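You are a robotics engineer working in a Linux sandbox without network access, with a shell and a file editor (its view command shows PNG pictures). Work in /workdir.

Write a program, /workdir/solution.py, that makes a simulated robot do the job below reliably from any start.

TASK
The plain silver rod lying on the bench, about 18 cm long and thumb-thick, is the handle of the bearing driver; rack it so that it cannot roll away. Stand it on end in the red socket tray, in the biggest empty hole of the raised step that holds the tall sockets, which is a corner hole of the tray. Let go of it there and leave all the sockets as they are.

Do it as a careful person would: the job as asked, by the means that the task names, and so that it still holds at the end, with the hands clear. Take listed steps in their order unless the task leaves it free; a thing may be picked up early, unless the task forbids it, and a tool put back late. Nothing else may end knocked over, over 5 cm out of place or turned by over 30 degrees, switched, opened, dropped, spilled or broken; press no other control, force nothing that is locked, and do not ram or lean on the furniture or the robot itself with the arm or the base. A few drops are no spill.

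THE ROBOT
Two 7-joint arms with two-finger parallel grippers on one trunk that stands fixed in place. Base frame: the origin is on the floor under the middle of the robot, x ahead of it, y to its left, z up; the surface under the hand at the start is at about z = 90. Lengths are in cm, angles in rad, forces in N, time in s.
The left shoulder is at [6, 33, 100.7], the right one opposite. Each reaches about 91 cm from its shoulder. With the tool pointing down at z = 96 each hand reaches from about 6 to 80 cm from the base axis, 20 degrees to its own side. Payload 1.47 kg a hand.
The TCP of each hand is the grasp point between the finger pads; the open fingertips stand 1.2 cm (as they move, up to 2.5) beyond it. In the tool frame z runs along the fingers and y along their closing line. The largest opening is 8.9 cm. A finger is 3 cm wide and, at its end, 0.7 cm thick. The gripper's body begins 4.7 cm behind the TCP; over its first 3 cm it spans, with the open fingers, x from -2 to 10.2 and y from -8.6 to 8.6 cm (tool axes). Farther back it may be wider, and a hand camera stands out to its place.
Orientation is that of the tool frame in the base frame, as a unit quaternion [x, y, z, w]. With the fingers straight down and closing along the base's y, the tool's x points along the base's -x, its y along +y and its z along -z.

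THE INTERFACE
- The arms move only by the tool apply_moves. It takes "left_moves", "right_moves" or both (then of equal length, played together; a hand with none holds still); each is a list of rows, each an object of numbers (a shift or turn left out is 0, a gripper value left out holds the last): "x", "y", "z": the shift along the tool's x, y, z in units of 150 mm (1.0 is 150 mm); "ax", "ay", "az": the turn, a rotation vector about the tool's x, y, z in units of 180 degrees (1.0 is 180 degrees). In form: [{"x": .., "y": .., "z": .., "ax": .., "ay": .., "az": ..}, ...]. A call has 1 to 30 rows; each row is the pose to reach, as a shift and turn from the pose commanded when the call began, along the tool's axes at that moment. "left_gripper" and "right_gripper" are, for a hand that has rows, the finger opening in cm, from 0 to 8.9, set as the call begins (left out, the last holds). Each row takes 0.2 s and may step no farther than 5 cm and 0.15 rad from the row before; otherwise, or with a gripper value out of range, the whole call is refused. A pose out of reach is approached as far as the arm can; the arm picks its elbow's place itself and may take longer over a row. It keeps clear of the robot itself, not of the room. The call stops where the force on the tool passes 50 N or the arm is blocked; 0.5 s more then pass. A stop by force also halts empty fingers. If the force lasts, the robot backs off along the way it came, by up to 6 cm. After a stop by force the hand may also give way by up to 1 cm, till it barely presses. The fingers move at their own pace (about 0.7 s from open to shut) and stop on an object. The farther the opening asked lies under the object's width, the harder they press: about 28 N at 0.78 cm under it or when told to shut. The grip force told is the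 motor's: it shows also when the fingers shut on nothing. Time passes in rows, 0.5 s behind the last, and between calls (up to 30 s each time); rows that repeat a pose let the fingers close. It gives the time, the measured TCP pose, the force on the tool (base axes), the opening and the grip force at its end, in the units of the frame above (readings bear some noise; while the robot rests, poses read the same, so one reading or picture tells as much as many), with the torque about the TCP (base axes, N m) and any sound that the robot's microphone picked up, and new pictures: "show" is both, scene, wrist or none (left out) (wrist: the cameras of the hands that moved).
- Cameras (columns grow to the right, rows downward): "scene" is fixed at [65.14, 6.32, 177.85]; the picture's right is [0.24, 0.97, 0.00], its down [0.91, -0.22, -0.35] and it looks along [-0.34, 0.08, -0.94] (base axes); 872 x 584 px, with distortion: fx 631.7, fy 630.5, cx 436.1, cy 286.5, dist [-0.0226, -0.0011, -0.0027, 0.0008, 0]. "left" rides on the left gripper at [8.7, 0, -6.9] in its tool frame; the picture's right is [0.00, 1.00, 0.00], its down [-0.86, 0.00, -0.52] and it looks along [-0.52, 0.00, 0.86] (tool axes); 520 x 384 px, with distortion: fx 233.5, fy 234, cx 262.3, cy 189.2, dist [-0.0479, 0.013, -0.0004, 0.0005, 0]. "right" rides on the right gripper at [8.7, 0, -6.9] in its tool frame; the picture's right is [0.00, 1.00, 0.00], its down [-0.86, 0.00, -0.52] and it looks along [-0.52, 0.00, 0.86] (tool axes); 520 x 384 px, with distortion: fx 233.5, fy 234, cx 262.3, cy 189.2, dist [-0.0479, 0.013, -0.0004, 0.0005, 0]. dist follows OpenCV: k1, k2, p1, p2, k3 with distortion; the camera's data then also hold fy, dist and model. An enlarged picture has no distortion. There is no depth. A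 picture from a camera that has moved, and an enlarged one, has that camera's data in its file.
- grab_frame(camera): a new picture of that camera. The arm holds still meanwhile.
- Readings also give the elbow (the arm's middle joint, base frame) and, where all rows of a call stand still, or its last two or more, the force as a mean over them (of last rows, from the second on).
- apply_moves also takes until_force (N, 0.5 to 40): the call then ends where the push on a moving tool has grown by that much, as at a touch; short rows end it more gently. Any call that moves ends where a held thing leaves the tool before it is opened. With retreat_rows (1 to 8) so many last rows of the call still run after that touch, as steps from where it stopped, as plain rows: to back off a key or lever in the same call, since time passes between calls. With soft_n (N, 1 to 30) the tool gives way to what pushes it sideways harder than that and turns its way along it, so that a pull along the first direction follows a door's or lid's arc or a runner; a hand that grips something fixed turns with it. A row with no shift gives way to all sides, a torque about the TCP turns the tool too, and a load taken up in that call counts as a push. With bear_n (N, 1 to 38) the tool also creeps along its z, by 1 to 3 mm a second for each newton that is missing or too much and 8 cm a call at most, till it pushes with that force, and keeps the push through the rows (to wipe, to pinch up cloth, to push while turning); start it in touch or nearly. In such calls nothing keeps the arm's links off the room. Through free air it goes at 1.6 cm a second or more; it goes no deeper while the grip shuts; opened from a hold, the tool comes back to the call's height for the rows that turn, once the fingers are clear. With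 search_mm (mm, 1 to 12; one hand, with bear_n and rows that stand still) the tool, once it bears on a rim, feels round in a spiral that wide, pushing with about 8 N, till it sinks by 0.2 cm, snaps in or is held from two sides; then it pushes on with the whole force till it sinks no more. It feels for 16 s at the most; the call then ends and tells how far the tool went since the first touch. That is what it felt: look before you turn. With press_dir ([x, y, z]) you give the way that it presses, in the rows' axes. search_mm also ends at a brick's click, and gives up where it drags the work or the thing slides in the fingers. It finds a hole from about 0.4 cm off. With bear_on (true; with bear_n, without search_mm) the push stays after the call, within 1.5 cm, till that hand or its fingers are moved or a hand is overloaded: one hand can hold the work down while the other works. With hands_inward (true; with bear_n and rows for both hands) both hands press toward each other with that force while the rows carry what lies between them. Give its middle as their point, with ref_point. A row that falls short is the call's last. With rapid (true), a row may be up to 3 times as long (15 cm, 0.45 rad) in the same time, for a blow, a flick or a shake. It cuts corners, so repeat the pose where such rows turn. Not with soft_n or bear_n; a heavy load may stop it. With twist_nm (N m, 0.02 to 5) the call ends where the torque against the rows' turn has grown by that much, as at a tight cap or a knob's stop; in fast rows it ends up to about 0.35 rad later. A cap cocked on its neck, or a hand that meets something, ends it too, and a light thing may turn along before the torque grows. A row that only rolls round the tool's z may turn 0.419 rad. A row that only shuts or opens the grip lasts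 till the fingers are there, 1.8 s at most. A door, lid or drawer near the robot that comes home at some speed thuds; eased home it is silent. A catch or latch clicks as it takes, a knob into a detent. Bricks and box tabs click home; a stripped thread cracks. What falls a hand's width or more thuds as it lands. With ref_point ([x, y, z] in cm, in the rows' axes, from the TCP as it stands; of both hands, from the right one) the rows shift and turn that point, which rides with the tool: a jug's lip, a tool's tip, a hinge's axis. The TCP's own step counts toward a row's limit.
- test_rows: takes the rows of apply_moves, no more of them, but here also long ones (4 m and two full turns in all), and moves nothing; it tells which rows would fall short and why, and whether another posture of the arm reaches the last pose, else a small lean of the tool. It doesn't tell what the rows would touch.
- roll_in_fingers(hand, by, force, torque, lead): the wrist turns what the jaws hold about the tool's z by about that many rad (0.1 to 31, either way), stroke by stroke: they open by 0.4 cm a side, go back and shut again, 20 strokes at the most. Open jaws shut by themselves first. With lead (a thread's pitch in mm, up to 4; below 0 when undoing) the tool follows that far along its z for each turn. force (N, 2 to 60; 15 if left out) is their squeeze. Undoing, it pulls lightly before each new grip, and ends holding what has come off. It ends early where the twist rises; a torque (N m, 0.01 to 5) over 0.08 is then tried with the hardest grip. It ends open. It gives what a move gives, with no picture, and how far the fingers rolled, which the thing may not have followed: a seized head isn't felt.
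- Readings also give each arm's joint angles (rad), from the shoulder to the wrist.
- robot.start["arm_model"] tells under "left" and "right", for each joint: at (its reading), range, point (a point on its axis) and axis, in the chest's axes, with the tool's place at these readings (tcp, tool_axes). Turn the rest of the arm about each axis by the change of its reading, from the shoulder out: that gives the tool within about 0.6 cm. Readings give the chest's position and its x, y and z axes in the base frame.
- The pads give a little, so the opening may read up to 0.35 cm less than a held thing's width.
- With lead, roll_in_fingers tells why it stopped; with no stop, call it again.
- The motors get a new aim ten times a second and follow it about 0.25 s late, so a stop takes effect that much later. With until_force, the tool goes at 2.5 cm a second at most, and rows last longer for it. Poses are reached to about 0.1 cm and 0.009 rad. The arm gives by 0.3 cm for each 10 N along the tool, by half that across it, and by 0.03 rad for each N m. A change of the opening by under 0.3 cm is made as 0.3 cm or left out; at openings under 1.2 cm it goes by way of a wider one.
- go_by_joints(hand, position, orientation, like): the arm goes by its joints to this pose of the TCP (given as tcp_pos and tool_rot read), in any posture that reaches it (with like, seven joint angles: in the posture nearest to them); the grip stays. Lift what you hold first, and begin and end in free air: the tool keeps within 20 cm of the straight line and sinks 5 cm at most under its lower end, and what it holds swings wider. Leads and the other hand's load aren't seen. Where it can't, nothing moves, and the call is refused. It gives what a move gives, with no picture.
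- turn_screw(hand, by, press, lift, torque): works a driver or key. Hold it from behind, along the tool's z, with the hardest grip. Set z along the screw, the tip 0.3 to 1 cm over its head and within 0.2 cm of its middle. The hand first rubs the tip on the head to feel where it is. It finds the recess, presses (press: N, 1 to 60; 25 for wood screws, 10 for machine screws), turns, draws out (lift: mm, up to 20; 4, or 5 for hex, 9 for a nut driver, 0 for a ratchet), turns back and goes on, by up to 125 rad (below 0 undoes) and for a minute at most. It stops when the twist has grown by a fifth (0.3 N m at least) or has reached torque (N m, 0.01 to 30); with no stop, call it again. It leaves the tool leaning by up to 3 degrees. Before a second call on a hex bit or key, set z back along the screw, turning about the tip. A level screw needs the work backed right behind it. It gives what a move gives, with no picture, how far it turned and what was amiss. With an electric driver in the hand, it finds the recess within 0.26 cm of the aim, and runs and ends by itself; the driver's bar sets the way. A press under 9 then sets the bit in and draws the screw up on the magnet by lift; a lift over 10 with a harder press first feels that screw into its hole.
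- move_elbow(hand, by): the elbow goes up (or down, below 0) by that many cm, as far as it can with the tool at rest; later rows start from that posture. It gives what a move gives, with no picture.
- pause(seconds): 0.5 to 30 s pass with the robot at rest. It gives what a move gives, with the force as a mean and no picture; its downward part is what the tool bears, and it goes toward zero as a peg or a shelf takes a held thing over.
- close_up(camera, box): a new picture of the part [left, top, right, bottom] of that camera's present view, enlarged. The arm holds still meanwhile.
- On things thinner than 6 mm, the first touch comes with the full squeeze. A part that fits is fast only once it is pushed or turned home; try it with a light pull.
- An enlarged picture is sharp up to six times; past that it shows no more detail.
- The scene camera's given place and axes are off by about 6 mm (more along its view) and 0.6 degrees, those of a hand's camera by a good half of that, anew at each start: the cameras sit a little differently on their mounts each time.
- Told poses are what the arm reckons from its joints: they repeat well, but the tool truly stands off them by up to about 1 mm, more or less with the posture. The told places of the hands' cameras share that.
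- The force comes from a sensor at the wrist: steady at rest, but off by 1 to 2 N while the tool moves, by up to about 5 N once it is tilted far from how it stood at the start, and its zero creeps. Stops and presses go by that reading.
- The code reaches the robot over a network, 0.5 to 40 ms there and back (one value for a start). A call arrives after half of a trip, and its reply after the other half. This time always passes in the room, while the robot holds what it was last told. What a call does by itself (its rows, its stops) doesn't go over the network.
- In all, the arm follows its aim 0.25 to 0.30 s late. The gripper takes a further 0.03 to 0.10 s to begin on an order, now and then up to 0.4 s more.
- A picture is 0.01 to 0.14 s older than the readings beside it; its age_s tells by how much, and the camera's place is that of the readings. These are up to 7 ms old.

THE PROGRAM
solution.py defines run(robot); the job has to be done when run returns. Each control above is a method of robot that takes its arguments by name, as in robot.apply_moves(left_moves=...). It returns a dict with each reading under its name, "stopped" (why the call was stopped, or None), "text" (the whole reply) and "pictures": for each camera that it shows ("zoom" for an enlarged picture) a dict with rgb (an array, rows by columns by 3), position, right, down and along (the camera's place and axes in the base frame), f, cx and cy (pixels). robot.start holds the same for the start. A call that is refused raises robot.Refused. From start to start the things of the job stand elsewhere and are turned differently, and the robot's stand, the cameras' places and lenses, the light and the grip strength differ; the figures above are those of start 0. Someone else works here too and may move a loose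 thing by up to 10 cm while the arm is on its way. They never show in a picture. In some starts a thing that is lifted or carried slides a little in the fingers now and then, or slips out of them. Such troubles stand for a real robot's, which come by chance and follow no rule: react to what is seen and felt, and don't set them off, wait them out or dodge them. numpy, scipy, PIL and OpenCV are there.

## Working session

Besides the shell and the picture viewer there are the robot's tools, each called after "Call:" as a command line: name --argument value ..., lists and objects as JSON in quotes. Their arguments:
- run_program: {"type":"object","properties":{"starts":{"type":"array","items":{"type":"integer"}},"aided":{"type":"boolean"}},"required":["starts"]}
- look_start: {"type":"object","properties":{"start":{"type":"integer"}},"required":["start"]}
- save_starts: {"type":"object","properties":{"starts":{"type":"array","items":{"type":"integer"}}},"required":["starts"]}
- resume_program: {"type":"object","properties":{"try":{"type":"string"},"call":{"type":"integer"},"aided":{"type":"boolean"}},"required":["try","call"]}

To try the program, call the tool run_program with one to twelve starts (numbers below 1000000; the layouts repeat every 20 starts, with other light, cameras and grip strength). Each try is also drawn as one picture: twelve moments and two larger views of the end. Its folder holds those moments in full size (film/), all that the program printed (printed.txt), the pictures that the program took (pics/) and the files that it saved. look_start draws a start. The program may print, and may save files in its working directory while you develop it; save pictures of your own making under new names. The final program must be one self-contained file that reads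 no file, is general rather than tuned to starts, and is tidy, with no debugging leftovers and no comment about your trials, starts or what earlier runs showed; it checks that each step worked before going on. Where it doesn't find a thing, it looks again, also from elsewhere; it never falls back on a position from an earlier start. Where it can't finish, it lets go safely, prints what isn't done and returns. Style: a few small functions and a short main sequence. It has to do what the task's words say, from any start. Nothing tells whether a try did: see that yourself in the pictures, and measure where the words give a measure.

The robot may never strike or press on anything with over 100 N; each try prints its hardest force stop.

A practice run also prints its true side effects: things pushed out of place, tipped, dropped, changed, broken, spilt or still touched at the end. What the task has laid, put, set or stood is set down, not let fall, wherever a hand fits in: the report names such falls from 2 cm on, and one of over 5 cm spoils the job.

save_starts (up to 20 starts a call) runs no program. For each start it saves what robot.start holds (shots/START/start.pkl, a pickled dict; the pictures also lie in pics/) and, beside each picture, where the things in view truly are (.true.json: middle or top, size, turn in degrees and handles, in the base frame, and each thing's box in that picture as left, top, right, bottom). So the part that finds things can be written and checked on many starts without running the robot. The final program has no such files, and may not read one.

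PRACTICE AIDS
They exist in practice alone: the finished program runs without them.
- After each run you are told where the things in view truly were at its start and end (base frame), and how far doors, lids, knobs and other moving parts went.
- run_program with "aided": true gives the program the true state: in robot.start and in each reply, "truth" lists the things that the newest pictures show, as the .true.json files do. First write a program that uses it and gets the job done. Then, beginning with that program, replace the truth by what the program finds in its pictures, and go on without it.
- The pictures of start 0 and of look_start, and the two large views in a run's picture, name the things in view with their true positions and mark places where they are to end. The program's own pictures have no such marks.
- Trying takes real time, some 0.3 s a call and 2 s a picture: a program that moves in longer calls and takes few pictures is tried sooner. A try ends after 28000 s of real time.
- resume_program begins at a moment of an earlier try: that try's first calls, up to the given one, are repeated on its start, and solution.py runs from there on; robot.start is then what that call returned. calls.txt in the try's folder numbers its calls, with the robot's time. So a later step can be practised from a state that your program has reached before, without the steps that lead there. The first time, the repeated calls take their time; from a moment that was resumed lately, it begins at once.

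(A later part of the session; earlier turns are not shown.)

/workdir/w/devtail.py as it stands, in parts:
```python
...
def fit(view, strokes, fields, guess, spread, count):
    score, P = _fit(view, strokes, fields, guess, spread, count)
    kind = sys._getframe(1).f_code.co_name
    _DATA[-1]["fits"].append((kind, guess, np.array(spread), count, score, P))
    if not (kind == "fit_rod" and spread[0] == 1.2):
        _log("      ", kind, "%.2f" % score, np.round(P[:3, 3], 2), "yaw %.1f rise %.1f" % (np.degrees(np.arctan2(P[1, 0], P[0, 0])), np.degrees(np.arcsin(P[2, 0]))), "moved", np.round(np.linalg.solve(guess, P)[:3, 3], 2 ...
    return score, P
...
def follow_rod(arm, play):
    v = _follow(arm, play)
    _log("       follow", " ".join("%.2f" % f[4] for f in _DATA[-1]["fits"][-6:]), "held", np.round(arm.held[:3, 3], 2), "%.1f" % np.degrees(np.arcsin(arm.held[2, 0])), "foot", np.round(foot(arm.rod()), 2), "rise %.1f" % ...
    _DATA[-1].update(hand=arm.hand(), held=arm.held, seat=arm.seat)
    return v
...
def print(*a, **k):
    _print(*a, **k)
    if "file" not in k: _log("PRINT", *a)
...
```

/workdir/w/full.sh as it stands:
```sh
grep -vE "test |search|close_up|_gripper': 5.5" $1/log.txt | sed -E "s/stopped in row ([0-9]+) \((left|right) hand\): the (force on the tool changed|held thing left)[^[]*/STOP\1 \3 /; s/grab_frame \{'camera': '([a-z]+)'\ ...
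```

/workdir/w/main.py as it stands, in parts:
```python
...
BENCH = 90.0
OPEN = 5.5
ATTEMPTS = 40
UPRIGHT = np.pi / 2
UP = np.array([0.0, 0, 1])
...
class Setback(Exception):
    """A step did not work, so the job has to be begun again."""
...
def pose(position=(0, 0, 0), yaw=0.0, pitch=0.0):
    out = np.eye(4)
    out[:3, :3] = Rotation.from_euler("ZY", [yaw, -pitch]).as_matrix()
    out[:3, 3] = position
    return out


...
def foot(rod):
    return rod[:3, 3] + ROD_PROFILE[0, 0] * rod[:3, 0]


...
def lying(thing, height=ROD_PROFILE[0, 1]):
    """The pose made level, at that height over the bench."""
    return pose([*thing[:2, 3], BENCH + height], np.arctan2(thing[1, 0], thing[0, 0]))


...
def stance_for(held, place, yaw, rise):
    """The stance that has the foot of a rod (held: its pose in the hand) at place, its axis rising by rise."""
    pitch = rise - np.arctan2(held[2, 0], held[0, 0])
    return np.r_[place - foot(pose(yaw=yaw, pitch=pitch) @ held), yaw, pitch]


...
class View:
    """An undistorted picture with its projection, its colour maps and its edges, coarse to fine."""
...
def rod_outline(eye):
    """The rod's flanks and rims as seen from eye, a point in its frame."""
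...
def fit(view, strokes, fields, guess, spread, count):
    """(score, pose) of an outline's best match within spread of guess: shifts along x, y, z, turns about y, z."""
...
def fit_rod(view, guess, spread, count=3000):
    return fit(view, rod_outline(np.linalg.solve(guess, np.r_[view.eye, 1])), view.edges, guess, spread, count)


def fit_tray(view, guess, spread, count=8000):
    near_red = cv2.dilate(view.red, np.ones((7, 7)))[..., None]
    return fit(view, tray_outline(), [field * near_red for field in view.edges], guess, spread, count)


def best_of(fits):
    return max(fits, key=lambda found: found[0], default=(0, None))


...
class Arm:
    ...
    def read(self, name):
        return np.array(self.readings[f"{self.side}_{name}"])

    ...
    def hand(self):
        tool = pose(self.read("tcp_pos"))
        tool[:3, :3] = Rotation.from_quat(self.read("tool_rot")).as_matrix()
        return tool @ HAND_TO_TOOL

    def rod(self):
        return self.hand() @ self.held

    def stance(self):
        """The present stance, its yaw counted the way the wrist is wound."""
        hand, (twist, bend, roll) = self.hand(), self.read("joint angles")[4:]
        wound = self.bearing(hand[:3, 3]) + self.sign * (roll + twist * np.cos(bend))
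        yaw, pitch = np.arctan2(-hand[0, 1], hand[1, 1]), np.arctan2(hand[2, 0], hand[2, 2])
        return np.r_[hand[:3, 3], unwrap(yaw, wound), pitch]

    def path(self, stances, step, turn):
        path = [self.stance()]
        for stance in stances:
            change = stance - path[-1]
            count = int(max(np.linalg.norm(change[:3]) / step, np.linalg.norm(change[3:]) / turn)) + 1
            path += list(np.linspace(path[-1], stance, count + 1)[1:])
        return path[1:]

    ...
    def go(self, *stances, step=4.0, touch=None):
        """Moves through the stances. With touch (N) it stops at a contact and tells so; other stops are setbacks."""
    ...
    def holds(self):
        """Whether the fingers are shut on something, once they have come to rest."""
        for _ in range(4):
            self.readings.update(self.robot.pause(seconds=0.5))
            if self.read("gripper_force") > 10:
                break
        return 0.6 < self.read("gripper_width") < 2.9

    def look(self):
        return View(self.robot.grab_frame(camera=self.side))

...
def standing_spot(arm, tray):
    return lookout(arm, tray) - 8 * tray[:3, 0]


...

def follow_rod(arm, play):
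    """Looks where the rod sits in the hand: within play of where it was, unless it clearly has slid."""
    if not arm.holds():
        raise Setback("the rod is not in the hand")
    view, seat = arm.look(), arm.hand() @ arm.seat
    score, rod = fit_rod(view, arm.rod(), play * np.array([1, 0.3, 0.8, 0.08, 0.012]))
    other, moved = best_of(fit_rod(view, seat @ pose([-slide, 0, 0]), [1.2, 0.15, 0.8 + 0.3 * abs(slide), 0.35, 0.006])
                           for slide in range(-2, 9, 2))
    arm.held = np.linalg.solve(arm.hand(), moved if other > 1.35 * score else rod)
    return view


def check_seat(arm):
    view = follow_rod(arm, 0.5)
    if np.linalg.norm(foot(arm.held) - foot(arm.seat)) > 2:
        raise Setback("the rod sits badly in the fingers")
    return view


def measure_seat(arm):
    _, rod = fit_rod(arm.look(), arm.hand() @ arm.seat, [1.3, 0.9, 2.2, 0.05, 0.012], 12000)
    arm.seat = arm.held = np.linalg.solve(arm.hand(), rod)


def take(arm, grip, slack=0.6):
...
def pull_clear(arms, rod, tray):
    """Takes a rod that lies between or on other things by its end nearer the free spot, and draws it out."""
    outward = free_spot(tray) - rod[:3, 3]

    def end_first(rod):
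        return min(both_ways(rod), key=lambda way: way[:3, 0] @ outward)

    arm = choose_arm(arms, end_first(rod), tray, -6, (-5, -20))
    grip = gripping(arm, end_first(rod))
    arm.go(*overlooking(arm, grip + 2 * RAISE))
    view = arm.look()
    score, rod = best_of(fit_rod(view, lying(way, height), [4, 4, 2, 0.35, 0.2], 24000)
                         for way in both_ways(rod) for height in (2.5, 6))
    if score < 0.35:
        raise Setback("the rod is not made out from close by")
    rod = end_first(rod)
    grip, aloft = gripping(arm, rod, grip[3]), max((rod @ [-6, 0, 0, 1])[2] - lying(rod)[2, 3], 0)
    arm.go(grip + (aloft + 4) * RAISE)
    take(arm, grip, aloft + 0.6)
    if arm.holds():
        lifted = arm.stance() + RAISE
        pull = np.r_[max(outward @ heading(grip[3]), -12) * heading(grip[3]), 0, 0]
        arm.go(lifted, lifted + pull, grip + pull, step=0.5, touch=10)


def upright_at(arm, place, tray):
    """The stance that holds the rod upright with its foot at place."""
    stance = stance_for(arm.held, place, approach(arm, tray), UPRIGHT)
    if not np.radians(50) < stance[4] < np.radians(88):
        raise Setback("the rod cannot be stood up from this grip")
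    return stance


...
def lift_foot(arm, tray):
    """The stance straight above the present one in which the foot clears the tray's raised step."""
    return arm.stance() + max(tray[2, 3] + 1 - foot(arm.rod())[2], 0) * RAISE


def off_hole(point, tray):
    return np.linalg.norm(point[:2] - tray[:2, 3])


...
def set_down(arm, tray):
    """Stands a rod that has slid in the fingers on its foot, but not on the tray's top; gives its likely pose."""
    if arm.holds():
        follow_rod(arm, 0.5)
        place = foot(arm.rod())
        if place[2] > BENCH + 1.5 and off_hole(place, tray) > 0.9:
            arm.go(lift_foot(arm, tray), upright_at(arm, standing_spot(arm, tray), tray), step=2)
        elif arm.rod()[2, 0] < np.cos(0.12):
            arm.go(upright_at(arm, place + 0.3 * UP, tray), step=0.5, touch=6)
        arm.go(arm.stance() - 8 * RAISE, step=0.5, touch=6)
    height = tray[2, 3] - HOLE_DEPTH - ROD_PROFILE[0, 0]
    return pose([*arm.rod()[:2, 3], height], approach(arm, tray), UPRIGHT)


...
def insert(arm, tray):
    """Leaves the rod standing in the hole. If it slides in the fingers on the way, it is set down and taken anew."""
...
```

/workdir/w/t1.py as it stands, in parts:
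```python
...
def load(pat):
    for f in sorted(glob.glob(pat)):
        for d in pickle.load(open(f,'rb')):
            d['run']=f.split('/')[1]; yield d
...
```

View /workdir/w/m.png

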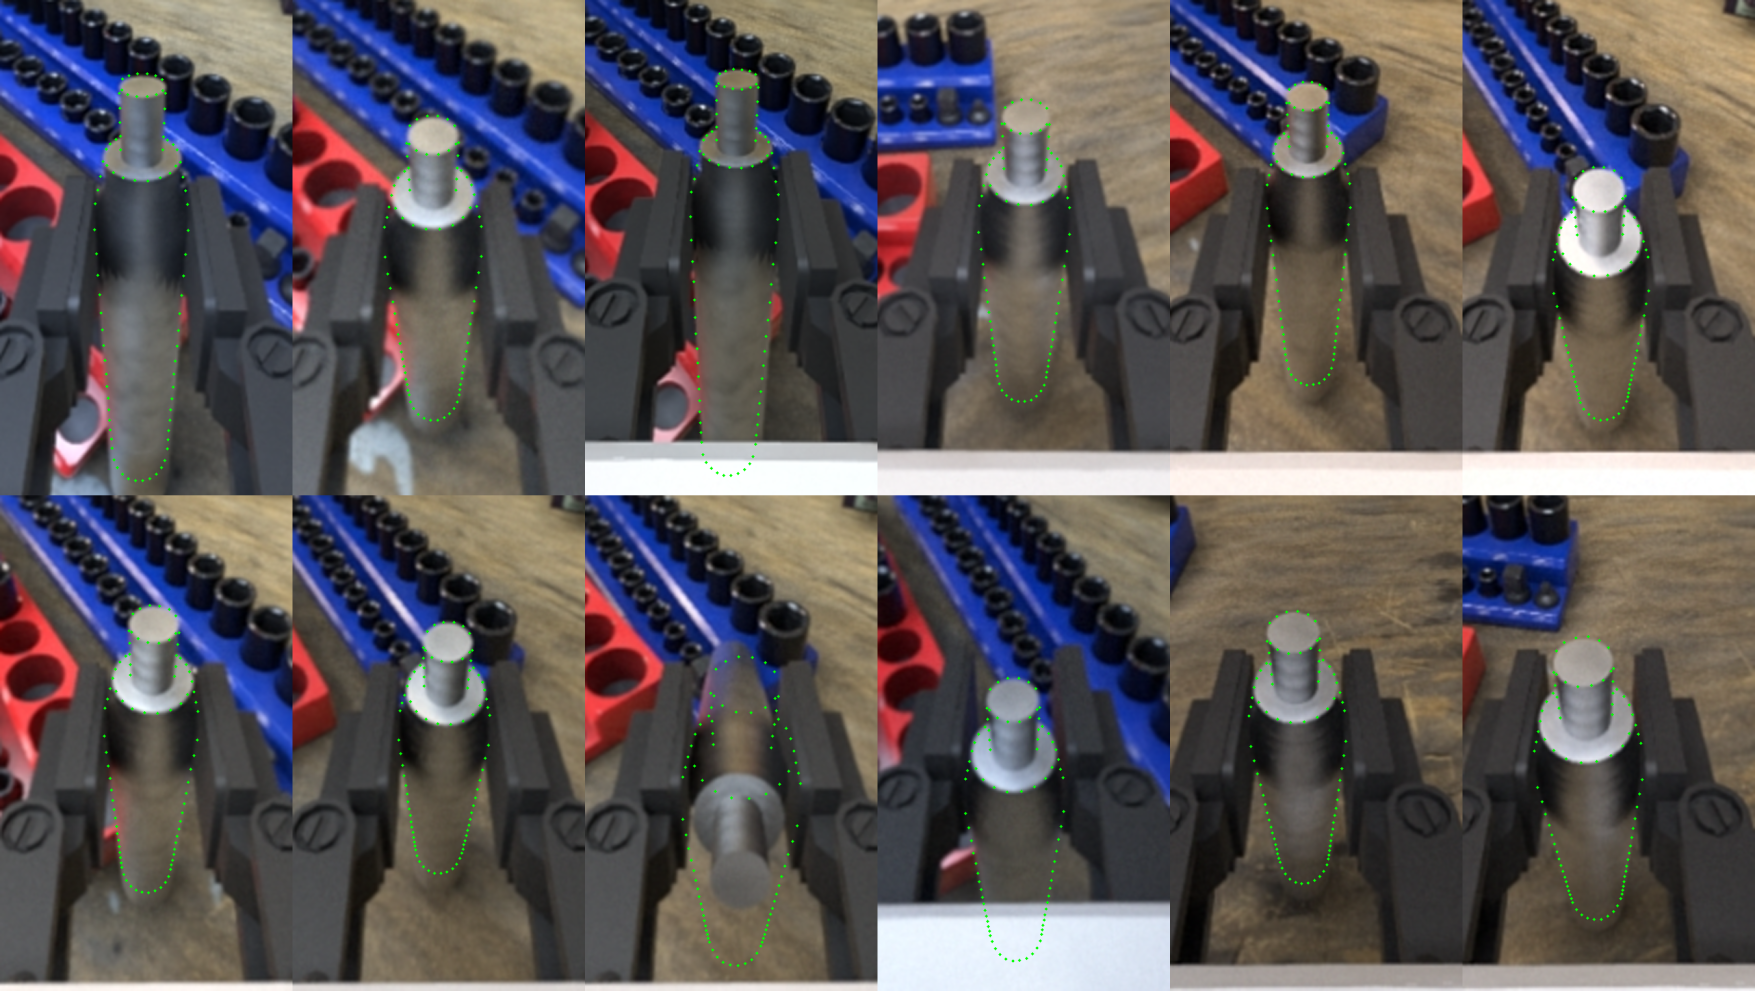

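```bash
cd /workdir; python3 - <<'E'
s=open('w/main.py').read()
def rep(a,b):
    global s
    assert s.count(a)==1,(a,s.count(a)); s=s.replace(a,b)
rep('''def fit_tray(view''','''def fit_head(view, guess, spread):
    """Fits the rod by its spigot's end alone, which shows well however it has slid or swung in the fingers."""
    strokes, head = rod_outline(np.linalg.solve(guess, np.r_[view.eye, 1])), np.array([6.0, 0, 0])
    score, found = fit(view, strokes[strokes[:, 0, 0] > 3] - head, view.edges, guess @ pose(head), spread, 2000)
    return score, found @ pose(-head)


def fit_tray(view''')
rep('''    score, rod = fit_rod(view, arm.rod(), play * np.array([1, 0.3, 0.8, 0.08, 0.012]))
    other, moved = best_of(fit_rod(view, seat @ pose([-slide, 0, 0]), [1.2, 0.15, 0.8 + 0.3 * abs(slide), 0.35, 0.006])
                           for slide in range(-2, 9, 2))
    arm.held = np.linalg.solve(arm.hand(), moved if other > 1.35 * score else rod)
''','''    _, rod = fit_rod(view, arm.rod(), play * np.array([1, 0.3, 0.8, 0.08, 0.012]))
    score, _ = fit_head(view, rod, [0.4, 0.15, 0.4, 0.05, 0.006])
    other, moved = best_of(fit_head(view, seat @ pose(pitch=swing) @ pose([-slide, 0, 0]), [1.2, 0.15, 1.3, 0.2, 0.006])
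                           for slide in range(-2, 7, 2) for swing in (-0.35, 0, 0.35, 0.7))
    arm.held = np.linalg.solve(arm.hand(), moved if other > score + 0.1 else rod)
''')
open('w/main.py','w').write(s)
E
cat > w/tmp_i.py <<'E'
import pickle, numpy as np, sys, cv2, time
sys.path.insert(0,'w'); import main as M
S=pickle.load(open('w/follow_set.pkl','rb')); R=[]
t0=time.time()
for i,s in enumerate(S):
    c=np.array(s['rod']['centre']); g=s['fits'][0][1]; seat=s['hand']@s['seat']
    v=M.View(s); rod=s['fits'][0][5]
    score,_=M.fit_head(v,rod,[0.4, 0.15, 0.4, 0.05, 0.006])
    F=[M.fit_head(v, seat @ M.pose(pitch=w) @ M.pose([-k, 0, 0]), [1.2, 0.15, 1.3, 0.2, 0.006]) for k in range(-2,7,2) for w in (-.35,0,.35,.7)]
    other,P=M.best_of(F); Q=np.linalg.solve(seat,P)
    far=max(f[0] for f in F if np.linalg.norm(M.foot(f[1])-M.foot(P))>2.5)
    R.append((i,s['run'],s['n'],score,other,far,np.linalg.norm(rod[:3,3]-c),np.linalg.norm(P[:3,3]-c),np.linalg.norm(M.foot(P)-M.foot(rod)),np.degrees(np.arcsin(Q[2,0])),np.degrees(np.arcsin(min(1,rod[2,0])))))
pickle.dump(R,open('w/R.pkl','wb')); print((time.time()-t0)/len(S))
for r in R:
    if r[4]>r[3]+0.05 or r[6]>1.3 or r[3]<0.45: print(r[0],r[1],r[2],'tight %.2f wide %.2f second %.2f | err tight %.1f wide %.1f | footdiff %.1f swing %.0f rise %.0f'%r[3:], 'MOVED' if r[4]>r[3]+0.1 else '')
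ok=[r for r in R if r[6]<1.3]; print(len(ok),np.percentile([r[3] for r in ok],[0,5,25,50]).round(2),np.percentile([r[8] for r in ok],[50,90,100]).round(2))
E
python3 w/tmp_i.py
```

```text
0.7114199846982956
6 016_start1 126 tight 0.15 wide 0.71 second 0.40 | err tight 4.6 wide 0.4 | footdiff 4.8 swing -12 rise 89 MOVED
10 016_start1 157 tight 0.20 wide 0.48 second 0.45 | err tight 3.6 wide 3.2 | footdiff 4.9 swing 8 rise 90 MOVED
11 016_start1 160 tight 0.38 wide 0.47 second 0.44 | err tight 2.2 wide 2.7 | footdiff 3.2 swing 9 rise 88 
12 016_start1 162 tight 0.41 wide 0.47 second 0.47 | err tight 1.6 wide 2.7 | footdiff 3.2 swing 10 rise 86 
15 016_start1 190 tight 0.37 wide 0.70 second 0.40 | err tight 1.2 wide 0.3 | footdiff 1.1 swing 2 rise 90 MOVED
25 016_start10 104 tight 0.24 wide 0.67 second 0.45 | err tight 5.0 wide 0.8 | footdiff 4.4 swing 0 rise 89 MOVED
30 016_start10 137 tight 0.21 wide 0.37 second 0.35 | err tight 5.2 wide 4.2 | footdiff 6.8 swing 5 rise 89 MOVED
33 016_start10 166 tight 0.35 wide 0.64 second 0.41 | err tight 1.3 wide 0.4 | footdiff 0.9 swing 1 rise 90 MOVED
43 016_start12 105 tight 0.14 wide 0.75 second 0.39 | err tight 5.4 wide 1.1 | footdiff 5.3 swing -13 rise 88 MOVED
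44 016_start12 108 tight 0.69 wide 0.71 second 0.38 | err tight 1.4 wide 0.9 | footdiff 1.3 swing -14 rise 90 
45 016_start12 110 tight 0.69 wide 0.71 second 0.38 | err tight 1.4 wide 1.0 | footdiff 1.2 swing -14 rise 90 
48 016_start12 138 tight 0.18 wide 0.37 second 0.33 | err tight 6.6 wide 5.4 | footdiff 6.6 swing 9 rise 90 MOVED
49 016_start12 141 tight 0.33 wide 0.37 second 0.34 | err tight 3.9 wide 6.2 | footdiff 3.4 swing 9 rise 89 
50 016_start12 143 tight 0.37 wide 0.36 second 0.32 | err tight 4.1 wide 6.2 | footdiff 3.5 swing 9 rise 89 
55 016_start12 192 tight 0.26 wide 0.70 second 0.55 | err tight 1.4 wide 0.8 | footdiff 1.4 swing 2 rise 89 MOVED
59 018_start1 21 tight 0.52 wide 0.62 second 0.48 | err tight 0.6 wide 1.5 | footdiff 2.4 swing -9 rise -0 
63 018_start12 39 tight 0.51 wide 0.64 second 0.41 | err tight 0.1 wide 1.2 | footdiff 2.7 swing -10 rise -1 MOVED
67 018_start6 19 tight 0.46 wide 0.52 second 0.46 | err tight 0.5 wide 1.2 | footdiff 2.5 swing -9 rise -0 
71 018_start8 42 tight 0.61 wide 0.67 second 0.47 | err tight 0.1 wide 1.0 | footdiff 2.2 swing -8 rise 0 
79 024_start106 47 tight 0.58 wide 0.63 second 0.44 | err tight 0.8 wide 0.8 | footdiff 3.3 swing -9 rise 3 
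87 025_start105 49 tight 0.10 wide 0.63 second 0.50 | err tight 4.9 wide 0.7 | footdiff 4.4 swing 1 rise 89 MOVED
94 026_start108 50 tight 0.53 wide 0.59 second 0.54 | err tight 0.4 wide 0.6 | footdiff 2.0 swing -8 rise -0 
99 027_start1 104 tight 0.58 wide 0.64 second 0.42 | err tight 0.2 wide 1.3 | footdiff 2.2 swing -7 rise -0 
102 027_start1 270 tight 0.54 wide 0.63 second 0.41 | err tight 0.3 wide 1.1 | footdiff 2.0 swing -7 rise -0 
104 027_start12 92 tight 0.52 wide 0.63 second 0.42 | err tight 1.1 wide 1.0 | footdiff 3.6 swing -10 rise 4 MOVED
112 027_start6 202 tight 0.60 wide 0.65 second 0.40 | err tight 0.5 wide 1.2 | footdiff 2.6 swing -9 rise 0 
118 032_start2012 2 tight 0.16 wide 0.69 second 0.52 | err tight 4.4 wide 0.6 | footdiff 4.4 swing -0 rise 87 MOVED
121 032_start2012 19 tight 0.17 wide 0.78 second 0.56 | err tight 5.3 wide 0.6 | footdiff 5.0 swing 4 rise 88 MOVED
150 033_start31002 48 tight 0.14 wide 0.69 second 0.51 | err tight 5.2 wide 0.6 | footdiff 4.6 swing 2 rise 89 MOVED
154 033_start31002 67 tight 0.22 wide 0.77 second 0.56 | err tight 5.0 wide 0.7 | footdiff 4.8 swing 7 rise 88 MOVED
159 033_start31002 89 tight 0.51 wide 0.62 second 0.41 | err tight 5.8 wide 0.3 | footdiff 5.6 swing 2 rise 83 MOVED
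160 033_start31002 92 tight 0.52 wide 0.64 second 0.39 | err tight 5.7 wide 0.3 | footdiff 5.5 swing 1 rise 83 MOVED
162 033_start31002 106 tight 0.21 wide 0.62 second 0.45 | err tight 4.6 wide 0.6 | footdiff 10.1 swing 48 rise 88 MOVED
163 033_start31002 109 tight 0.35 wide 0.61 second 0.44 | err tight 4.2 wide 0.6 | footdiff 10.7 swing 48 rise 83 MOVED
164 033_start31002 134 tight 0.55 wide 0.62 second 0.50 | err tight 1.3 wide 0.1 | footdiff 2.9 swing -11 rise -4 
186 034_start1 46 tight 0.45 wide 0.41 second 0.40 | err tight 1.1 wide 5.2 | footdiff 7.1 swing 25 rise 85 
237 036_start16 77 tight 0.24 wide 0.67 second 0.50 | err tight 5.3 wide 1.0 | footdiff 4.6 swing -2 rise 88 MOVED
242 036_start5 78 tight 0.13 wide 0.78 second 0.55 | err tight 5.0 wide 1.1 | footdiff 3.9 swing 4 rise 88 MOVED
243 036_start5 81 tight 0.78 wide 0.79 second 0.56 | err tight 1.4 wide 1.1 | footdiff 1.0 swing 4 rise 83 
246 036_start5 99 tight 0.18 wide 0.76 second 0.55 | err tight 4.3 wide 1.0 | footdiff 3.4 swing 3 rise 89 MOVED
229 [0.35 0.51 0.58 0.62] [0.5  2.17 8.94]
```

```bash
cd /workdir; python3 - <<'E'
s=open('w/main.py').read()
def rep(a,b):
    global s
    assert s.count(a)==1,(a,s.count(a)); s=s.replace(a,b)
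a=s.index("def follow_rod"); b=s.index("def measure_seat")
s=s[:a]+'''def follow_rod(arm, play):
    """Looks where the rod sits in the hand: within play of where it was, unless it clearly has slid or swung."""
    if not arm.holds():
        raise Setback("the rod is not in the hand")
    view, seat = arm.look(), arm.hand() @ arm.seat
    score, _ = fit_head(view, arm.rod(), [0.5, 0.15, 0.5, 0.05, 0.006])
    other, moved = best_of(fit_head(view, seat @ pose(pitch=swing) @ pose([-slide, 0, 0]), [1.2, 0.15, 1.3, 0.2, 0.006])
                           for slide in range(-2, 7, 2) for swing in (-0.35, 0, 0.35, 0.7))
    if other > score + 0.2 or not arm.seated():
        arm.note_rod(moved)
        play = 0.8
    if arm.seated():
        arm.note_rod(fit_rod(view, arm.rod(), play * np.array([1, 0.3, 0.8, 0.08, 0.012]))[1])
    return view


def check_seat(arm):
    view = follow_rod(arm, 0.5)
    if not arm.seated():
        raise Setback("the rod sits badly in the fingers")
    return view


'''+s[b:]
rep('''    _, rod = fit_rod(arm.look(), arm.hand() @ arm.seat, [1.3, 0.9, 2.2, 0.05, 0.012], 12000)
    arm.seat = arm.held = np.linalg.solve(arm.hand(), rod)''','''    arm.note_rod(fit_rod(arm.look(), arm.hand() @ arm.seat, [1.3, 0.9, 2.2, 0.05, 0.012], 12000)[1])
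    arm.seat = arm.held''')
rep('''        return self.hand() @ self.held

''','''        return self.hand() @ self.held

    def note_rod(self, rod):
        self.held = np.linalg.solve(self.hand(), rod)

    def seated(self):
        return np.linalg.norm(foot(self.held) - foot(self.seat)) < 2

''')
rep('''    pitch = rise - np.arctan2(held[2, 0], held[0, 0])
''','''    pitch = max(rise - np.arctan2(held[2, 0], held[0, 0]), -0.45)  # any less, and the gripper's body hangs too low
''')
rep('''        if place[2] > BENCH + 1.5 and off_hole(place, tray) > 0.9:
            arm.go(lift_foot(arm, tray), upright_at(arm, standing_spot(arm, tray), tray), step=2)
        elif arm.rod()[2, 0] < np.cos(0.12):
            arm.go(upright_at(arm, place + 0.3 * UP, tray), step=0.5, touch=6)
''','''        if place[2] > tray[2, 3] - 2 and off_hole(place, tray) > 0.9:
            arm.go(lift_foot(arm, tray), upright_at(arm, standing_spot(arm, tray), tray), step=2)
            follow_rod(arm, 0.5)
        if arm.rod()[2, 0] < np.cos(0.08):
            arm.go(upright_at(arm, foot(arm.rod()) + 0.3 * UP, tray), step=0.5, touch=6)
''')
rep('''    score, rod = best_of(fit_rod(view, lying(way, height), [4, 4, 2, 0.35, 0.2], 24000)
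                         for way in both_ways(rod) for height in (2.5, 6))
''','''    score, rod = best_of(fit_rod(view, lying(way, height), [4, 4, spread, tilt, 0.2], 24000) for way in both_ways(rod)
                         for height, spread, tilt in ((1.2, 0.8, 0.03), (3, 1.5, 0.35), (6, 2, 0.35)))
''')
open('w/main.py','w').write(s)
t=open('w/devtail.py').read()
t=t.replace('''if not (kind == "fit_rod" and spread[0] == 1.2):''','''if kind != "fit_head":''').replace('''" ".join("%.2f" % f[4] for f in _DATA[-1]["fits"][-6:])''','''"tight %.2f wide %.2f" % (_DATA[-1]["fits"][0][4], max(f[4] for f in _DATA[-1]["fits"][1:21]))''').replace("np.arcsin(P[2, 0])","np.arcsin(min(P[2, 0], 1))")
open('w/devtail.py','w').write(t)
E
awk 'length>120' w/main.py; cat w/main.py w/devtail.py | sed 's/^ATTEMPTS = 40/ATTEMPTS = 5/' > solution.py; python3 - <<'E'
import pickle,cv2,numpy as np
D=pickle.load(open('/workdir/runs/036_start16/data.pkl','rb'))
ims=[list(d['pictures'].values())[0]['rgb'][...,::-1] for d in D if d['n'] in (99,101,111)]
cv2.imwrite('/workdir/w/m.png',np.hstack(ims))
E
```

```text
(no output)
```

View /workdir/w/m.png

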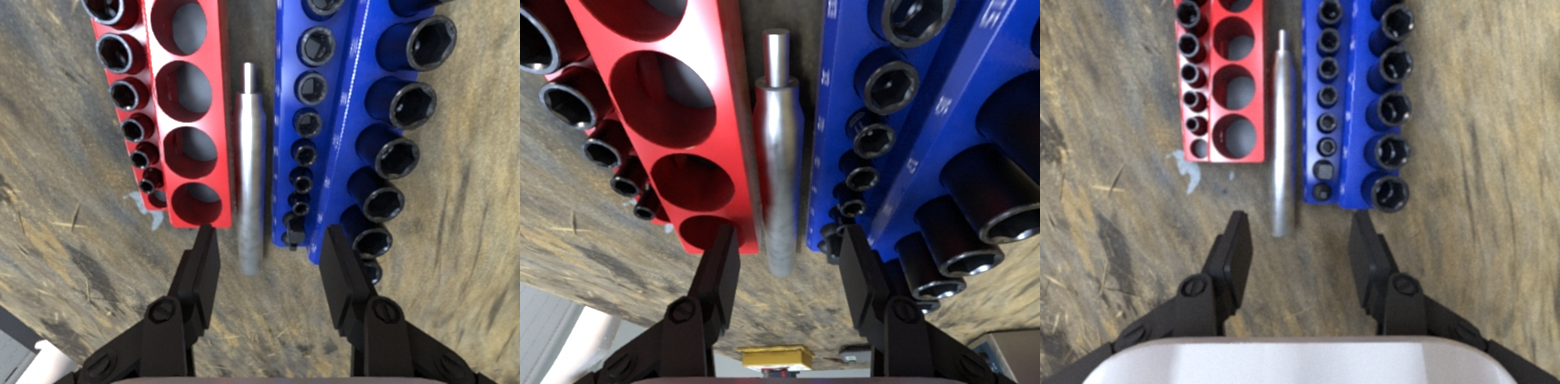

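Call:
resume_program --try "036_start16" --call 92 --aided true

```text
start 16: the program ran to its end; ended at 379 s after 144 calls; force stops 0; side effects: none; picture: runs/037_start16/film.png
truly, at the start (base frame, cm): driver handle middle [35.2, -30.4, 91.2], turned -139.0 degrees; red tray back row 1 hole top [62.7, 7.3, 90.4], turned -105.0 degrees; short socket middle [59.3, 9.4, 91.7], turned -111.0 degrees; short socket middle [59.9, 11.4, 91.7], turned -131.0 degrees; short socket middle [60.4, 13.4, 91.7], turned -107.0 degrees; short socket middle [61.0, 15.5, 91.7], turned -139.0 degrees; short socket middle [61.8, 17.6, 91.8], turned -35.0 degrees; short socket middle [62.5, 20.0, 91.8], turned -109.0 degrees; small drive adapter middle [68.7, 0.5, 91.7], turned -64.0 degrees; large drive adapter middle [69.3, 2.6, 92.2], turned -62.0 degrees; short socket middle [63.3, 22.6, 91.8], turned -105.0 degrees; short socket middle [70.1, 4.5, 91.7], turned -152.0 degrees; short socket middle [70.6, 6.5, 91.7], turned 16.0 degrees; deep socket middle [66.9, 20.8, 93.5], turned -85.0 degrees; short socket middle [71.2, 8.7, 91.7], turned 66.0 degrees; short socket middle [64.1, 25.4, 91.8], turned -103.0 degrees
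truly, at the end (base frame, cm): driver handle middle [66.4, 6.3, 91.2], turned 74.0 degrees; red tray back row 1 hole top [62.7, 7.3, 90.4], turned -105.0 degrees; tester hex middle [45.3, -53.8, 95.0], turned to 0.0 degrees (shut 0.0, open 60.0); red peak pointer middle [49.8, -51.7, 94.6], turned to 0.0 degrees (shut 0.0, open 62.0)
truly, parts that move: tester hex turns from 0 (shut) to 60 (open) degrees: 0 at the start, 0 to 0 on the way, 0 at the end; red peak pointer turns from 0 (shut) to 62 (open) degrees: 0 at the start, 0 to 0 on the way, 0 at the end
Setback: something is under the fingers.
Setback: something is under the fingers.
Setback: something is under the fingers.
Setback: something is under the fingers.
Setback: something is under the fingers.
Not done: the rod has not been stood in the red tray.
```

```bash
cd /workdir; bash w/full.sh runs/037_start16 | sed -n 12,28p; python3 - <<'E'
s=open('w/main.py').read()
def rep(a,b):
    global s
    assert s.count(a)==1,(a,s.count(a)); s=s.replace(a,b)
rep("tray, -6, (-5, -20))","tray, -8.4, (-5, -20))")
rep("max((rod @ [-6, 0, 0, 1])[2] - lying(rod)[2, 3], 0)","max(foot(rod)[2] - lying(rod)[2, 3], 0)")
open('w/main.py','w').write(s)
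E
cat w/main.py w/devtail.py | sed 's/^ATTEMPTS = 40/ATTEMPTS = 5/' > solution.py
```

```text
 178.7 #18 grab left ([66.4, 6.3, 91.2], 74.0, 38)
 178.7 fit_rod 0.57 [66.61 5.98 91.16] yaw 74.0 rise 0.0 moved [ 1.91 0.86 -0.03]
 181.4 #19 left 5 uf6 [66.98, 6.91, 96.56] F [0.0, -0.5, 0.1] q [-0. 1.4 1.7] w 5.49 0.0 [66.4, 6.3, 91.2] 
 181.4 #20 grab left ([66.4, 6.3, 91.2], 74.0, 38)
 181.4 fit_rod 0.63 [66.55 5.89 91.15] yaw 74.1 rise -0.2 moved [-0.11 0.04 -0.04]
 181.4 fit_rod 0.47 [66.5 6.27 90.29] yaw -106.2 rise -1.1 moved [-0.25 -0.19 -0.9 ]
 182.9 #21 left 8 uf6 [66.96, 6.97, 96.25] F [0.0, 0.5, 0.7] q [-0. 1.3 1.7] w 5.52 0.1 STOP4 force on the tool changed [66.4, 6.3, 91.2] 
 187.6 #23 left 16 {} [31.84, 45.05, 119.77] F [0.1, -0.4, 0.2] q [-0. 1.8 0. ] w 5.49 0.0 [66.4, 6.3, 91.2] 
 187.6 #24 grab scene ([66.4, 6.3, 91.2], 74.0, 38)
 194.4 #29 right 18 {} [65.34, -1.89, 102.87] F [-0.3, 0.0, -0.4] q [ 0.9 1.3 -1.3] w 5.49 0.0 [66.4, 6.3, 91.2] 
 194.4 #30 grab right ([66.4, 6.3, 91.2], 74.0, 38)
 194.4 fit_rod 0.44 [66.51 6.62 90.63] yaw -109.2 rise -1.2 moved [-2.5 -1.13 -0.57]
 194.4 fit_rod 0.44 [66.31 5.69 91.51] yaw -110.7 rise -19.2 moved [-1.55 -1.08 -1.49]
 194.4 fit_rod 0.46 [66.93 5.72 95.19] yaw -105.1 rise 18.0 moved [-1.74 -0.48 -0.81]
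 194.4 fit_rod 0.47 [66.92 7. 91.08] yaw 74.7 rise -1.4 moved [ 2.97 0.83 -0.12]
 194.4 fit_rod 0.51 [67.05 7.37 92. ] yaw 75.4 rise -12.5 moved [ 3.36 0.8 -1. ]
 194.4 fit_rod 0.44 [67.22 7.19 94. ] yaw 75.9 rise -20.1 moved [ 3.24 0.59 -2. ]
```

Call:
resume_program --try "036_start16" --call 92 --aided true

```text
start 16: the program ran to its end; ended at 359 s after 149 calls; force stops 0; side effects: none; picture: runs/038_start16/film.png
truly, at the start (base frame, cm): driver handle middle [35.2, -30.4, 91.2], turned -139.0 degrees; red tray back row 1 hole top [62.7, 7.3, 90.4], turned -105.0 degrees; short socket middle [59.3, 9.4, 91.7], turned -111.0 degrees; short socket middle [59.9, 11.4, 91.7], turned -131.0 degrees; short socket middle [60.4, 13.4, 91.7], turned -107.0 degrees; short socket middle [61.0, 15.5, 91.7], turned -139.0 degrees; short socket middle [61.8, 17.6, 91.8], turned -35.0 degrees; short socket middle [62.5, 20.0, 91.8], turned -109.0 degrees; small drive adapter middle [68.7, 0.5, 91.7], turned -64.0 degrees; large drive adapter middle [69.3, 2.6, 92.2], turned -62.0 degrees; short socket middle [63.3, 22.6, 91.8], turned -105.0 degrees; short socket middle [70.1, 4.5, 91.7], turned -152.0 degrees; short socket middle [70.6, 6.5, 91.7], turned 16.0 degrees; deep socket middle [66.9, 20.8, 93.5], turned -85.0 degrees; short socket middle [71.2, 8.7, 91.7], turned 66.0 degrees; short socket middle [64.1, 25.4, 91.8], turned -103.0 degrees
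truly, at the end (base frame, cm): driver handle middle [58.7, -7.4, 91.2], turned 41.0 degrees; red tray back row 1 hole top [62.7, 7.3, 90.4], turned -105.0 degrees; tester hex middle [45.3, -53.8, 95.0], turned to 0.0 degrees (shut 0.0, open 60.0); red peak pointer middle [49.8, -51.7, 94.6], turned to 0.0 degrees (shut 0.0, open 62.0)
truly, parts that move: tester hex turns from 0 (shut) to 60 (open) degrees: 0 at the start, 0 to 0 on the way, 0 at the end; red peak pointer turns from 0 (shut) to 62 (open) degrees: 0 at the start, 0 to 0 on the way, 0 at the end
Setback: something is under the fingers.
Setback: the rod is no longer where it was seen.
Setback: the rod cannot be stood up from this grip.
Setback: stopped in row 9 (right hand): the held thing left the tool; the commanded pose is now the measured one.
Setback: stopped in row 9 (right hand): the held thing left the tool; the commanded pose is now the measured one.
Not done: the rod has not been stood in the red tray.
```

```bash
cd /workdir; bash w/full.sh runs/038_start16 | sed -n 19,100p | cut -c1-150
```

```text
 187.5 #23 left 16 {} [32.22, 45.28, 119.93] F [0.2, 0.0, 0.3] q [-0. 1.8 -0. ] w 5.49 0.0 [66.4, 6.3, 91.2] 
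 187.5 #24 grab scene ([66.4, 6.3, 91.2], 74.0, 38)
 193.8 #29 right 18 {} [64.68, -4.2, 102.76] F [-0.2, -0.1, -0.5] q [ 0.9 1.3 -1.3] w 5.49 0.2 [66.4, 6.3, 91.2] 
 193.8 #30 grab right ([66.4, 6.3, 91.2], 74.0, 38)
 193.8 fit_rod 0.42 [66.11 4.47 90.85] yaw -106.1 rise 1.3 moved [-0.32 -0.94 -0.35]
 193.8 fit_rod 0.47 [66.3 4.73 92.92] yaw -104.3 rise 17.1 moved [-0.63 -0.84 -0.08]
 193.8 fit_rod 0.43 [66.27 4.82 94. ] yaw -105.1 rise 20.1 moved [-0.7 -0.88 -2. ]
 193.8 fit_rod 0.45 [66.69 6.32 90.75] yaw 74.9 rise -1.5 moved [ 2.26 0.87 -0.45]
 193.8 fit_rod 0.49 [66.64 5.98 91.5 ] yaw 75.0 rise -17.1 moved [ 1.92 0.83 -1.5 ]
 193.8 fit_rod 0.37 [66.05 4.5 94.18] yaw 79.1 rise -17.4 moved [ 0.34 1.01 -1.82]
 197.0 #31 right 3 {} [64.44, -2.15, 100.11] F [-0.7, 0.1, 0.1] q [ 0.7 1.5 -1.1] w 5.49 0.0 [66.4, 6.3, 91.2] 
 200.6 #32 right 15 uf6 [64.5, -2.13, 92.92] F [0.0, 0.0, 0.1] q [ 0.8 1.4 -1.2] w 5.49 0.0 [66.4, 6.3, 91.2] 
 201.8 #33 right 1 {'right_gripper': 0} [64.46, -2.11, 92.89] F [-0.4, -0.5, 0.2] q [ 0.8 1.4 -1.2] w 2.31 27.9 [66.7, 6.3, 91.2] 
 207.2 #35 right 24 uf10 [62.96, -8.73, 94.78] F [-1.1, -1.0, 3.2] q [ 0.7 1.3 -1.3] w 0.0 22.5 STOP19 force on the tool changed [65.2, 0.3, 91.1] 
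 207.2 PRINT Setback: something is under the fingers.
 213.6 #37 right 18 {} [31.95, -44.97, 119.7] F [-0.5, -0.1, -0.1] q [ 0.3 1.9 -0.4] w 5.52 0.1 [65.2, 0.3, 91.2] 
 213.6 #38 grab scene ([65.2, 0.3, 91.2], 76.0, 45)
 213.6 #39 grab scene ([65.2, 0.3, 91.2], 76.0, 45)
 223.2 #49 right 19 {} [66.78, 0.49, 100.91] F [0.0, -0.7, 0.3] q [ 1.2 1.2 -1.5] w 5.52 0.1 [65.2, 0.3, 91.2] 
 223.2 #50 grab right ([65.2, 0.3, 91.2], 76.0, 45)
 223.2 fit_rod 0.48 [66.34 2.63 91.59] yaw 74.4 rise 0.0 moved [3. 0.95 0.4 ]
 226.2 #51 right 6 uf6 [66.68, 3.53, 96.61] F [-0.1, -1.8, 3.1] q [ 1.1 1.3 -1.2] w 5.55 0.6 [65.2, 0.3, 91.2] 
 226.2 #52 grab right ([65.2, 0.3, 91.2], 76.0, 45)
 226.2 fit_rod 0.40 [66.55 4.13 90.29] yaw 72.3 rise -0.3 moved [ 1.5 0.2 -0.9]
 226.2 fit_rod 0.40 [66.22 3.46 90.3 ] yaw -109.1 rise -0.7 moved [-0.76 -0.33 -0.89]
 231.7 #54 right 19 {} [32.06, -44.99, 120.0] F [-0.1, 0.5, 0.1] q [ 0.3 1.9 -0.4] w 5.52 0.0 [65.2, 0.3, 91.2] 
 237.1 #63 left 22 {} [66.24, -1.53, 100.8] F [-0.2, 0.9, -0.2] q [ 0.5 1.4 -1.5] w 5.49 0.1 [65.2, 0.3, 91.2] 
 237.1 #64 grab left ([65.2, 0.3, 91.2], 76.0, 45)
 237.1 fit_rod 0.45 [64.92 0.31 90.61] yaw -106.6 rise 0.0 moved [-0.41 -1.79 -0.58]
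 239.8 #65 left 5 uf6 [64.66, -0.63, 96.55] F [0.1, 0.3, 0.6] q [ 0.3 1.3 -1.5] w 5.49 0.1 [65.2, 0.3, 91.2] 
 239.8 #66 grab left ([65.2, 0.3, 91.2], 76.0, 45)
 239.8 fit_rod 0.48 [64.93 0.49 91.35] yaw -105.7 rise -1.0 moved [-0.18 -0.04 0.16]
 239.8 fit_rod 0.55 [65.1 0.52 91.22] yaw 76.8 rise -1.0 moved [ 0.25 -0.11 0.03]
 246.0 #68 left 23 {} [31.86, 44.82, 120.15] F [0.5, 0.0, 0.1] q [-0.1 1.8 0.1] w 5.49 0.0 [65.2, 0.3, 91.2] 
 246.0 #69 grab scene ([65.2, 0.3, 91.2], 76.0, 45)
 252.2 #73 right 18 {} [64.68, -8.69, 102.97] F [-0.1, -0.4, 0.1] q [-0.3 1.1 -0.8] w 5.52 0.1 [65.2, 0.3, 91.2] 
 252.2 #74 grab right ([65.2, 0.3, 91.2], 76.0, 45)
 252.2 fit_rod 0.50 [65.71 0.49 90.51] yaw 75.7 rise -1.7 moved [ 0.77 1.07 -0.69]
 252.2 fit_rod 0.53 [65.91 1.11 92.33] yaw 77.0 rise -14.1 moved [ 1.42 1.01 -0.67]
 252.2 fit_rod 0.46 [65.98 1.13 94. ] yaw 77.0 rise -19.7 moved [ 1.46 0.95 -2. ]
 252.2 fit_rod 0.43 [65.38 0.57 90.62] yaw -107.6 rise -1.7 moved [-0.77 -1.4 -0.58]
 252.2 fit_rod 0.48 [65.93 1.08 92.27] yaw -103.1 rise 19.6 moved [-1.39 -0.98 -0.73]
 252.2 fit_rod 0.47 [65.61 -0.58 94.11] yaw -103.3 rise 12.8 moved [ 0.29 -0.92 -1.89]
 254.6 #75 right 3 {} [64.02, -7.16, 100.29] F [-0.3, 0.1, -0.2] q [-0.5 1.4 -0.7] w 5.52 0.1 [65.2, 0.3, 91.2] 
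 258.2 #76 right 15 uf6 [63.99, -7.11, 92.83] F [-0.2, -0.3, 0.0] q [-0.5 1.2 -0.7] w 5.52 0.0 [65.2, 0.3, 91.2] 
 259.4 #77 right 1 {'right_gripper': 0} [63.99, -7.13, 92.92] F [-0.5, -0.1, -0.1] q [-0.5 1.2 -0.7] w 2.31 28.1 [65.6, 0.2, 91.2] 
 264.4 #79 right 20 uf10 [62.74, -12.71, 94.84] F [-0.4, 0.1, 0.1] q [-0.5 1.2 -0.7] w 0.0 20.9 STOP17 force on the tool changed [64.5, -5.1, 91.2] 
 264.4 PRINT Setback: the rod is no longer where it was seen.
 270.0 #81 right 19 {} [31.93, -45.0, 119.82] F [-0.6, 0.0, -0.1] q [ 0.3 1.9 -0.4] w 5.52 0.0 [64.2, -5.0, 91.2] 
 270.0 #82 grab scene ([64.2, -5.0, 91.2], 78.0, 33)
 270.0 #83 grab scene ([64.2, -5.0, 91.2], 78.0, 33)
 278.4 #91 right 18 {} [65.74, -4.86, 100.73] F [0.2, -0.4, 0.1] q [-0.3 1.1 -0.8] w 5.52 0.0 [64.2, -5.0, 91.2] 
 278.4 #92 grab right ([64.2, -5.0, 91.2], 78.0, 33)
 278.4 fit_rod 0.45 [64.28 -4.42 90.49] yaw 75.8 rise 0.0 moved [ 1.07 1.56 -0.7 ]
 281.1 #93 right 5 uf6 [64.62, -3.53, 96.45] F [-0.4, -0.1, 0.2] q [-0.5 1.3 -0.6] w 5.52 0.1 [64.2, -5.0, 91.2] 
 281.1 #94 grab right ([64.2, -5.0, 91.2], 78.0, 33)
 281.1 fit_rod 0.60 [64.08 -4.65 90.29] yaw 77.8 rise 0.2 moved [-0.27 0.13 -0.9 ]
 281.1 fit_rod 0.49 [64.08 -4.65 90.8 ] yaw -101.7 rise 1.1 moved [ 0.27 -0.13 -0.39]
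 283.5 #95 right 8 uf6 [64.19, -3.61, 92.89] F [-0.2, -0.2, 0.2] q [-0.5 1.3 -0.6] w 5.52 0.1 [64.2, -5.0, 91.2] 
 284.6 #96 right 1 {'right_gripper': 0} [64.19, -3.61, 92.9] F [-0.5, 0.0, 0.3] q [-0.5 1.3 -0.6] w 2.4 28.1 [63.9, -5.0, 91.2] 
 284.6 #97 grab right ([63.9, -5.0, 91.2], 78.0, 30)
 284.6 fit_rod 0.46 [63.9 -4.78 89.08] yaw 78.7 rise 2.9 moved [-0.21 0.02 -2.07]
 285.9 #99 grab right ([63.9, -4.9, 91.2], 78.0, 30)
 285.9 fit_rod 0.50 [63.92 -4.63 89.35] yaw 79.0 rise 4.8 moved [0.13 0.02 0.28]
 285.9 follow tight 0.52 wide 0.57 held [-1.4 0.04 -3.42] -0.5 foot [ 62.16 -13.63 88.59] rise 4.8
 290.6 #100 right 18 {} [45.82, -3.8, 99.86] F [-0.3, -0.3, -2.1] q [ 0.6 1. -0.6] w 2.4 27.7 [45.1, -4.6, 97.9] 
 291.6 #102 grab right ([45.2, -4.6, 97.9], 47.0, 31)
 291.6 fit_rod 0.44 [45.48 -4.1 96.21] yaw 47.8 rise 14.3 moved [-0.01 0.02 -0.01]
 291.6 follow tight 0.51 wide 0.51 held [-1.41 0.06 -3.44] -0.7 foot [ 39.5 -10.71 93.93] rise 14.3
 293.6 #103 right 4 {} [46.73, -3.25, 97.9] F [-0.1, -0.1, -2.2] q [ 0.5 1.1 -0.5] w 2.4 27.7 [45.8, -4.3, 96.2] 
 297.6 #105 right 13 uf6 [46.68, -3.23, 92.99] F [-0.3, -0.2, -2.2] q [ 0.6 1. -0.6] w 2.4 27.6 STOP7 force on the tool changed [45.7, -4.3, 91.2] 
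 297.6 PRINT Setback: the rod cannot be stood up from this grip.
 302.6 #107 right 15 {} [32.0, -45.04, 120.08] F [-0.2, 0.2, 0.0] q [ 0.2 1.9 -0.3] w 5.49 0.1 [45.3, -3.8, 91.2] 
 302.6 #108 grab scene ([45.3, -3.8, 91.2], 47.0, 3)
 302.6 #109 grab scene ([45.3, -3.8, 91.2], 47.0, 3)
 310.5 #113 right 14 {} [47.45, -4.04, 100.96] F [0.1, -0.3, -0.5] q [ 0.3 1.2 -0.5] w 5.49 0.2 [45.3, -3.8, 91.2] 
 310.5 #114 grab right ([45.3, -3.8, 91.2], 47.0, 3)
 310.5 fit_rod 0.41 [45.55 -3.51 90.56] yaw 44.6 rise 0.0 moved [ 0.25 1.67 -0.63]
 313.2 #115 right 6 uf6 [46.27, -2.8, 96.42] F [-0.6, 0.4, 0.0] q [ 0.4 1.6 -0.5] w 5.49 0.1 [45.3, -3.8, 91.2] 
 313.2 #116 grab right ([45.3, -3.8, 91.2], 47.0, 3)
 313.2 fit_rod 0.66 [45.01 -3.72 90.29] yaw 46.8 rise -0.9 moved [-0.54 0.24 -0.9 ]
 313.2 fit_rod 0.47 [45.44 -3.31 90.3 ] yaw -132.4 rise 0.9 moved [-0.06 -0.22 -0.89]
```

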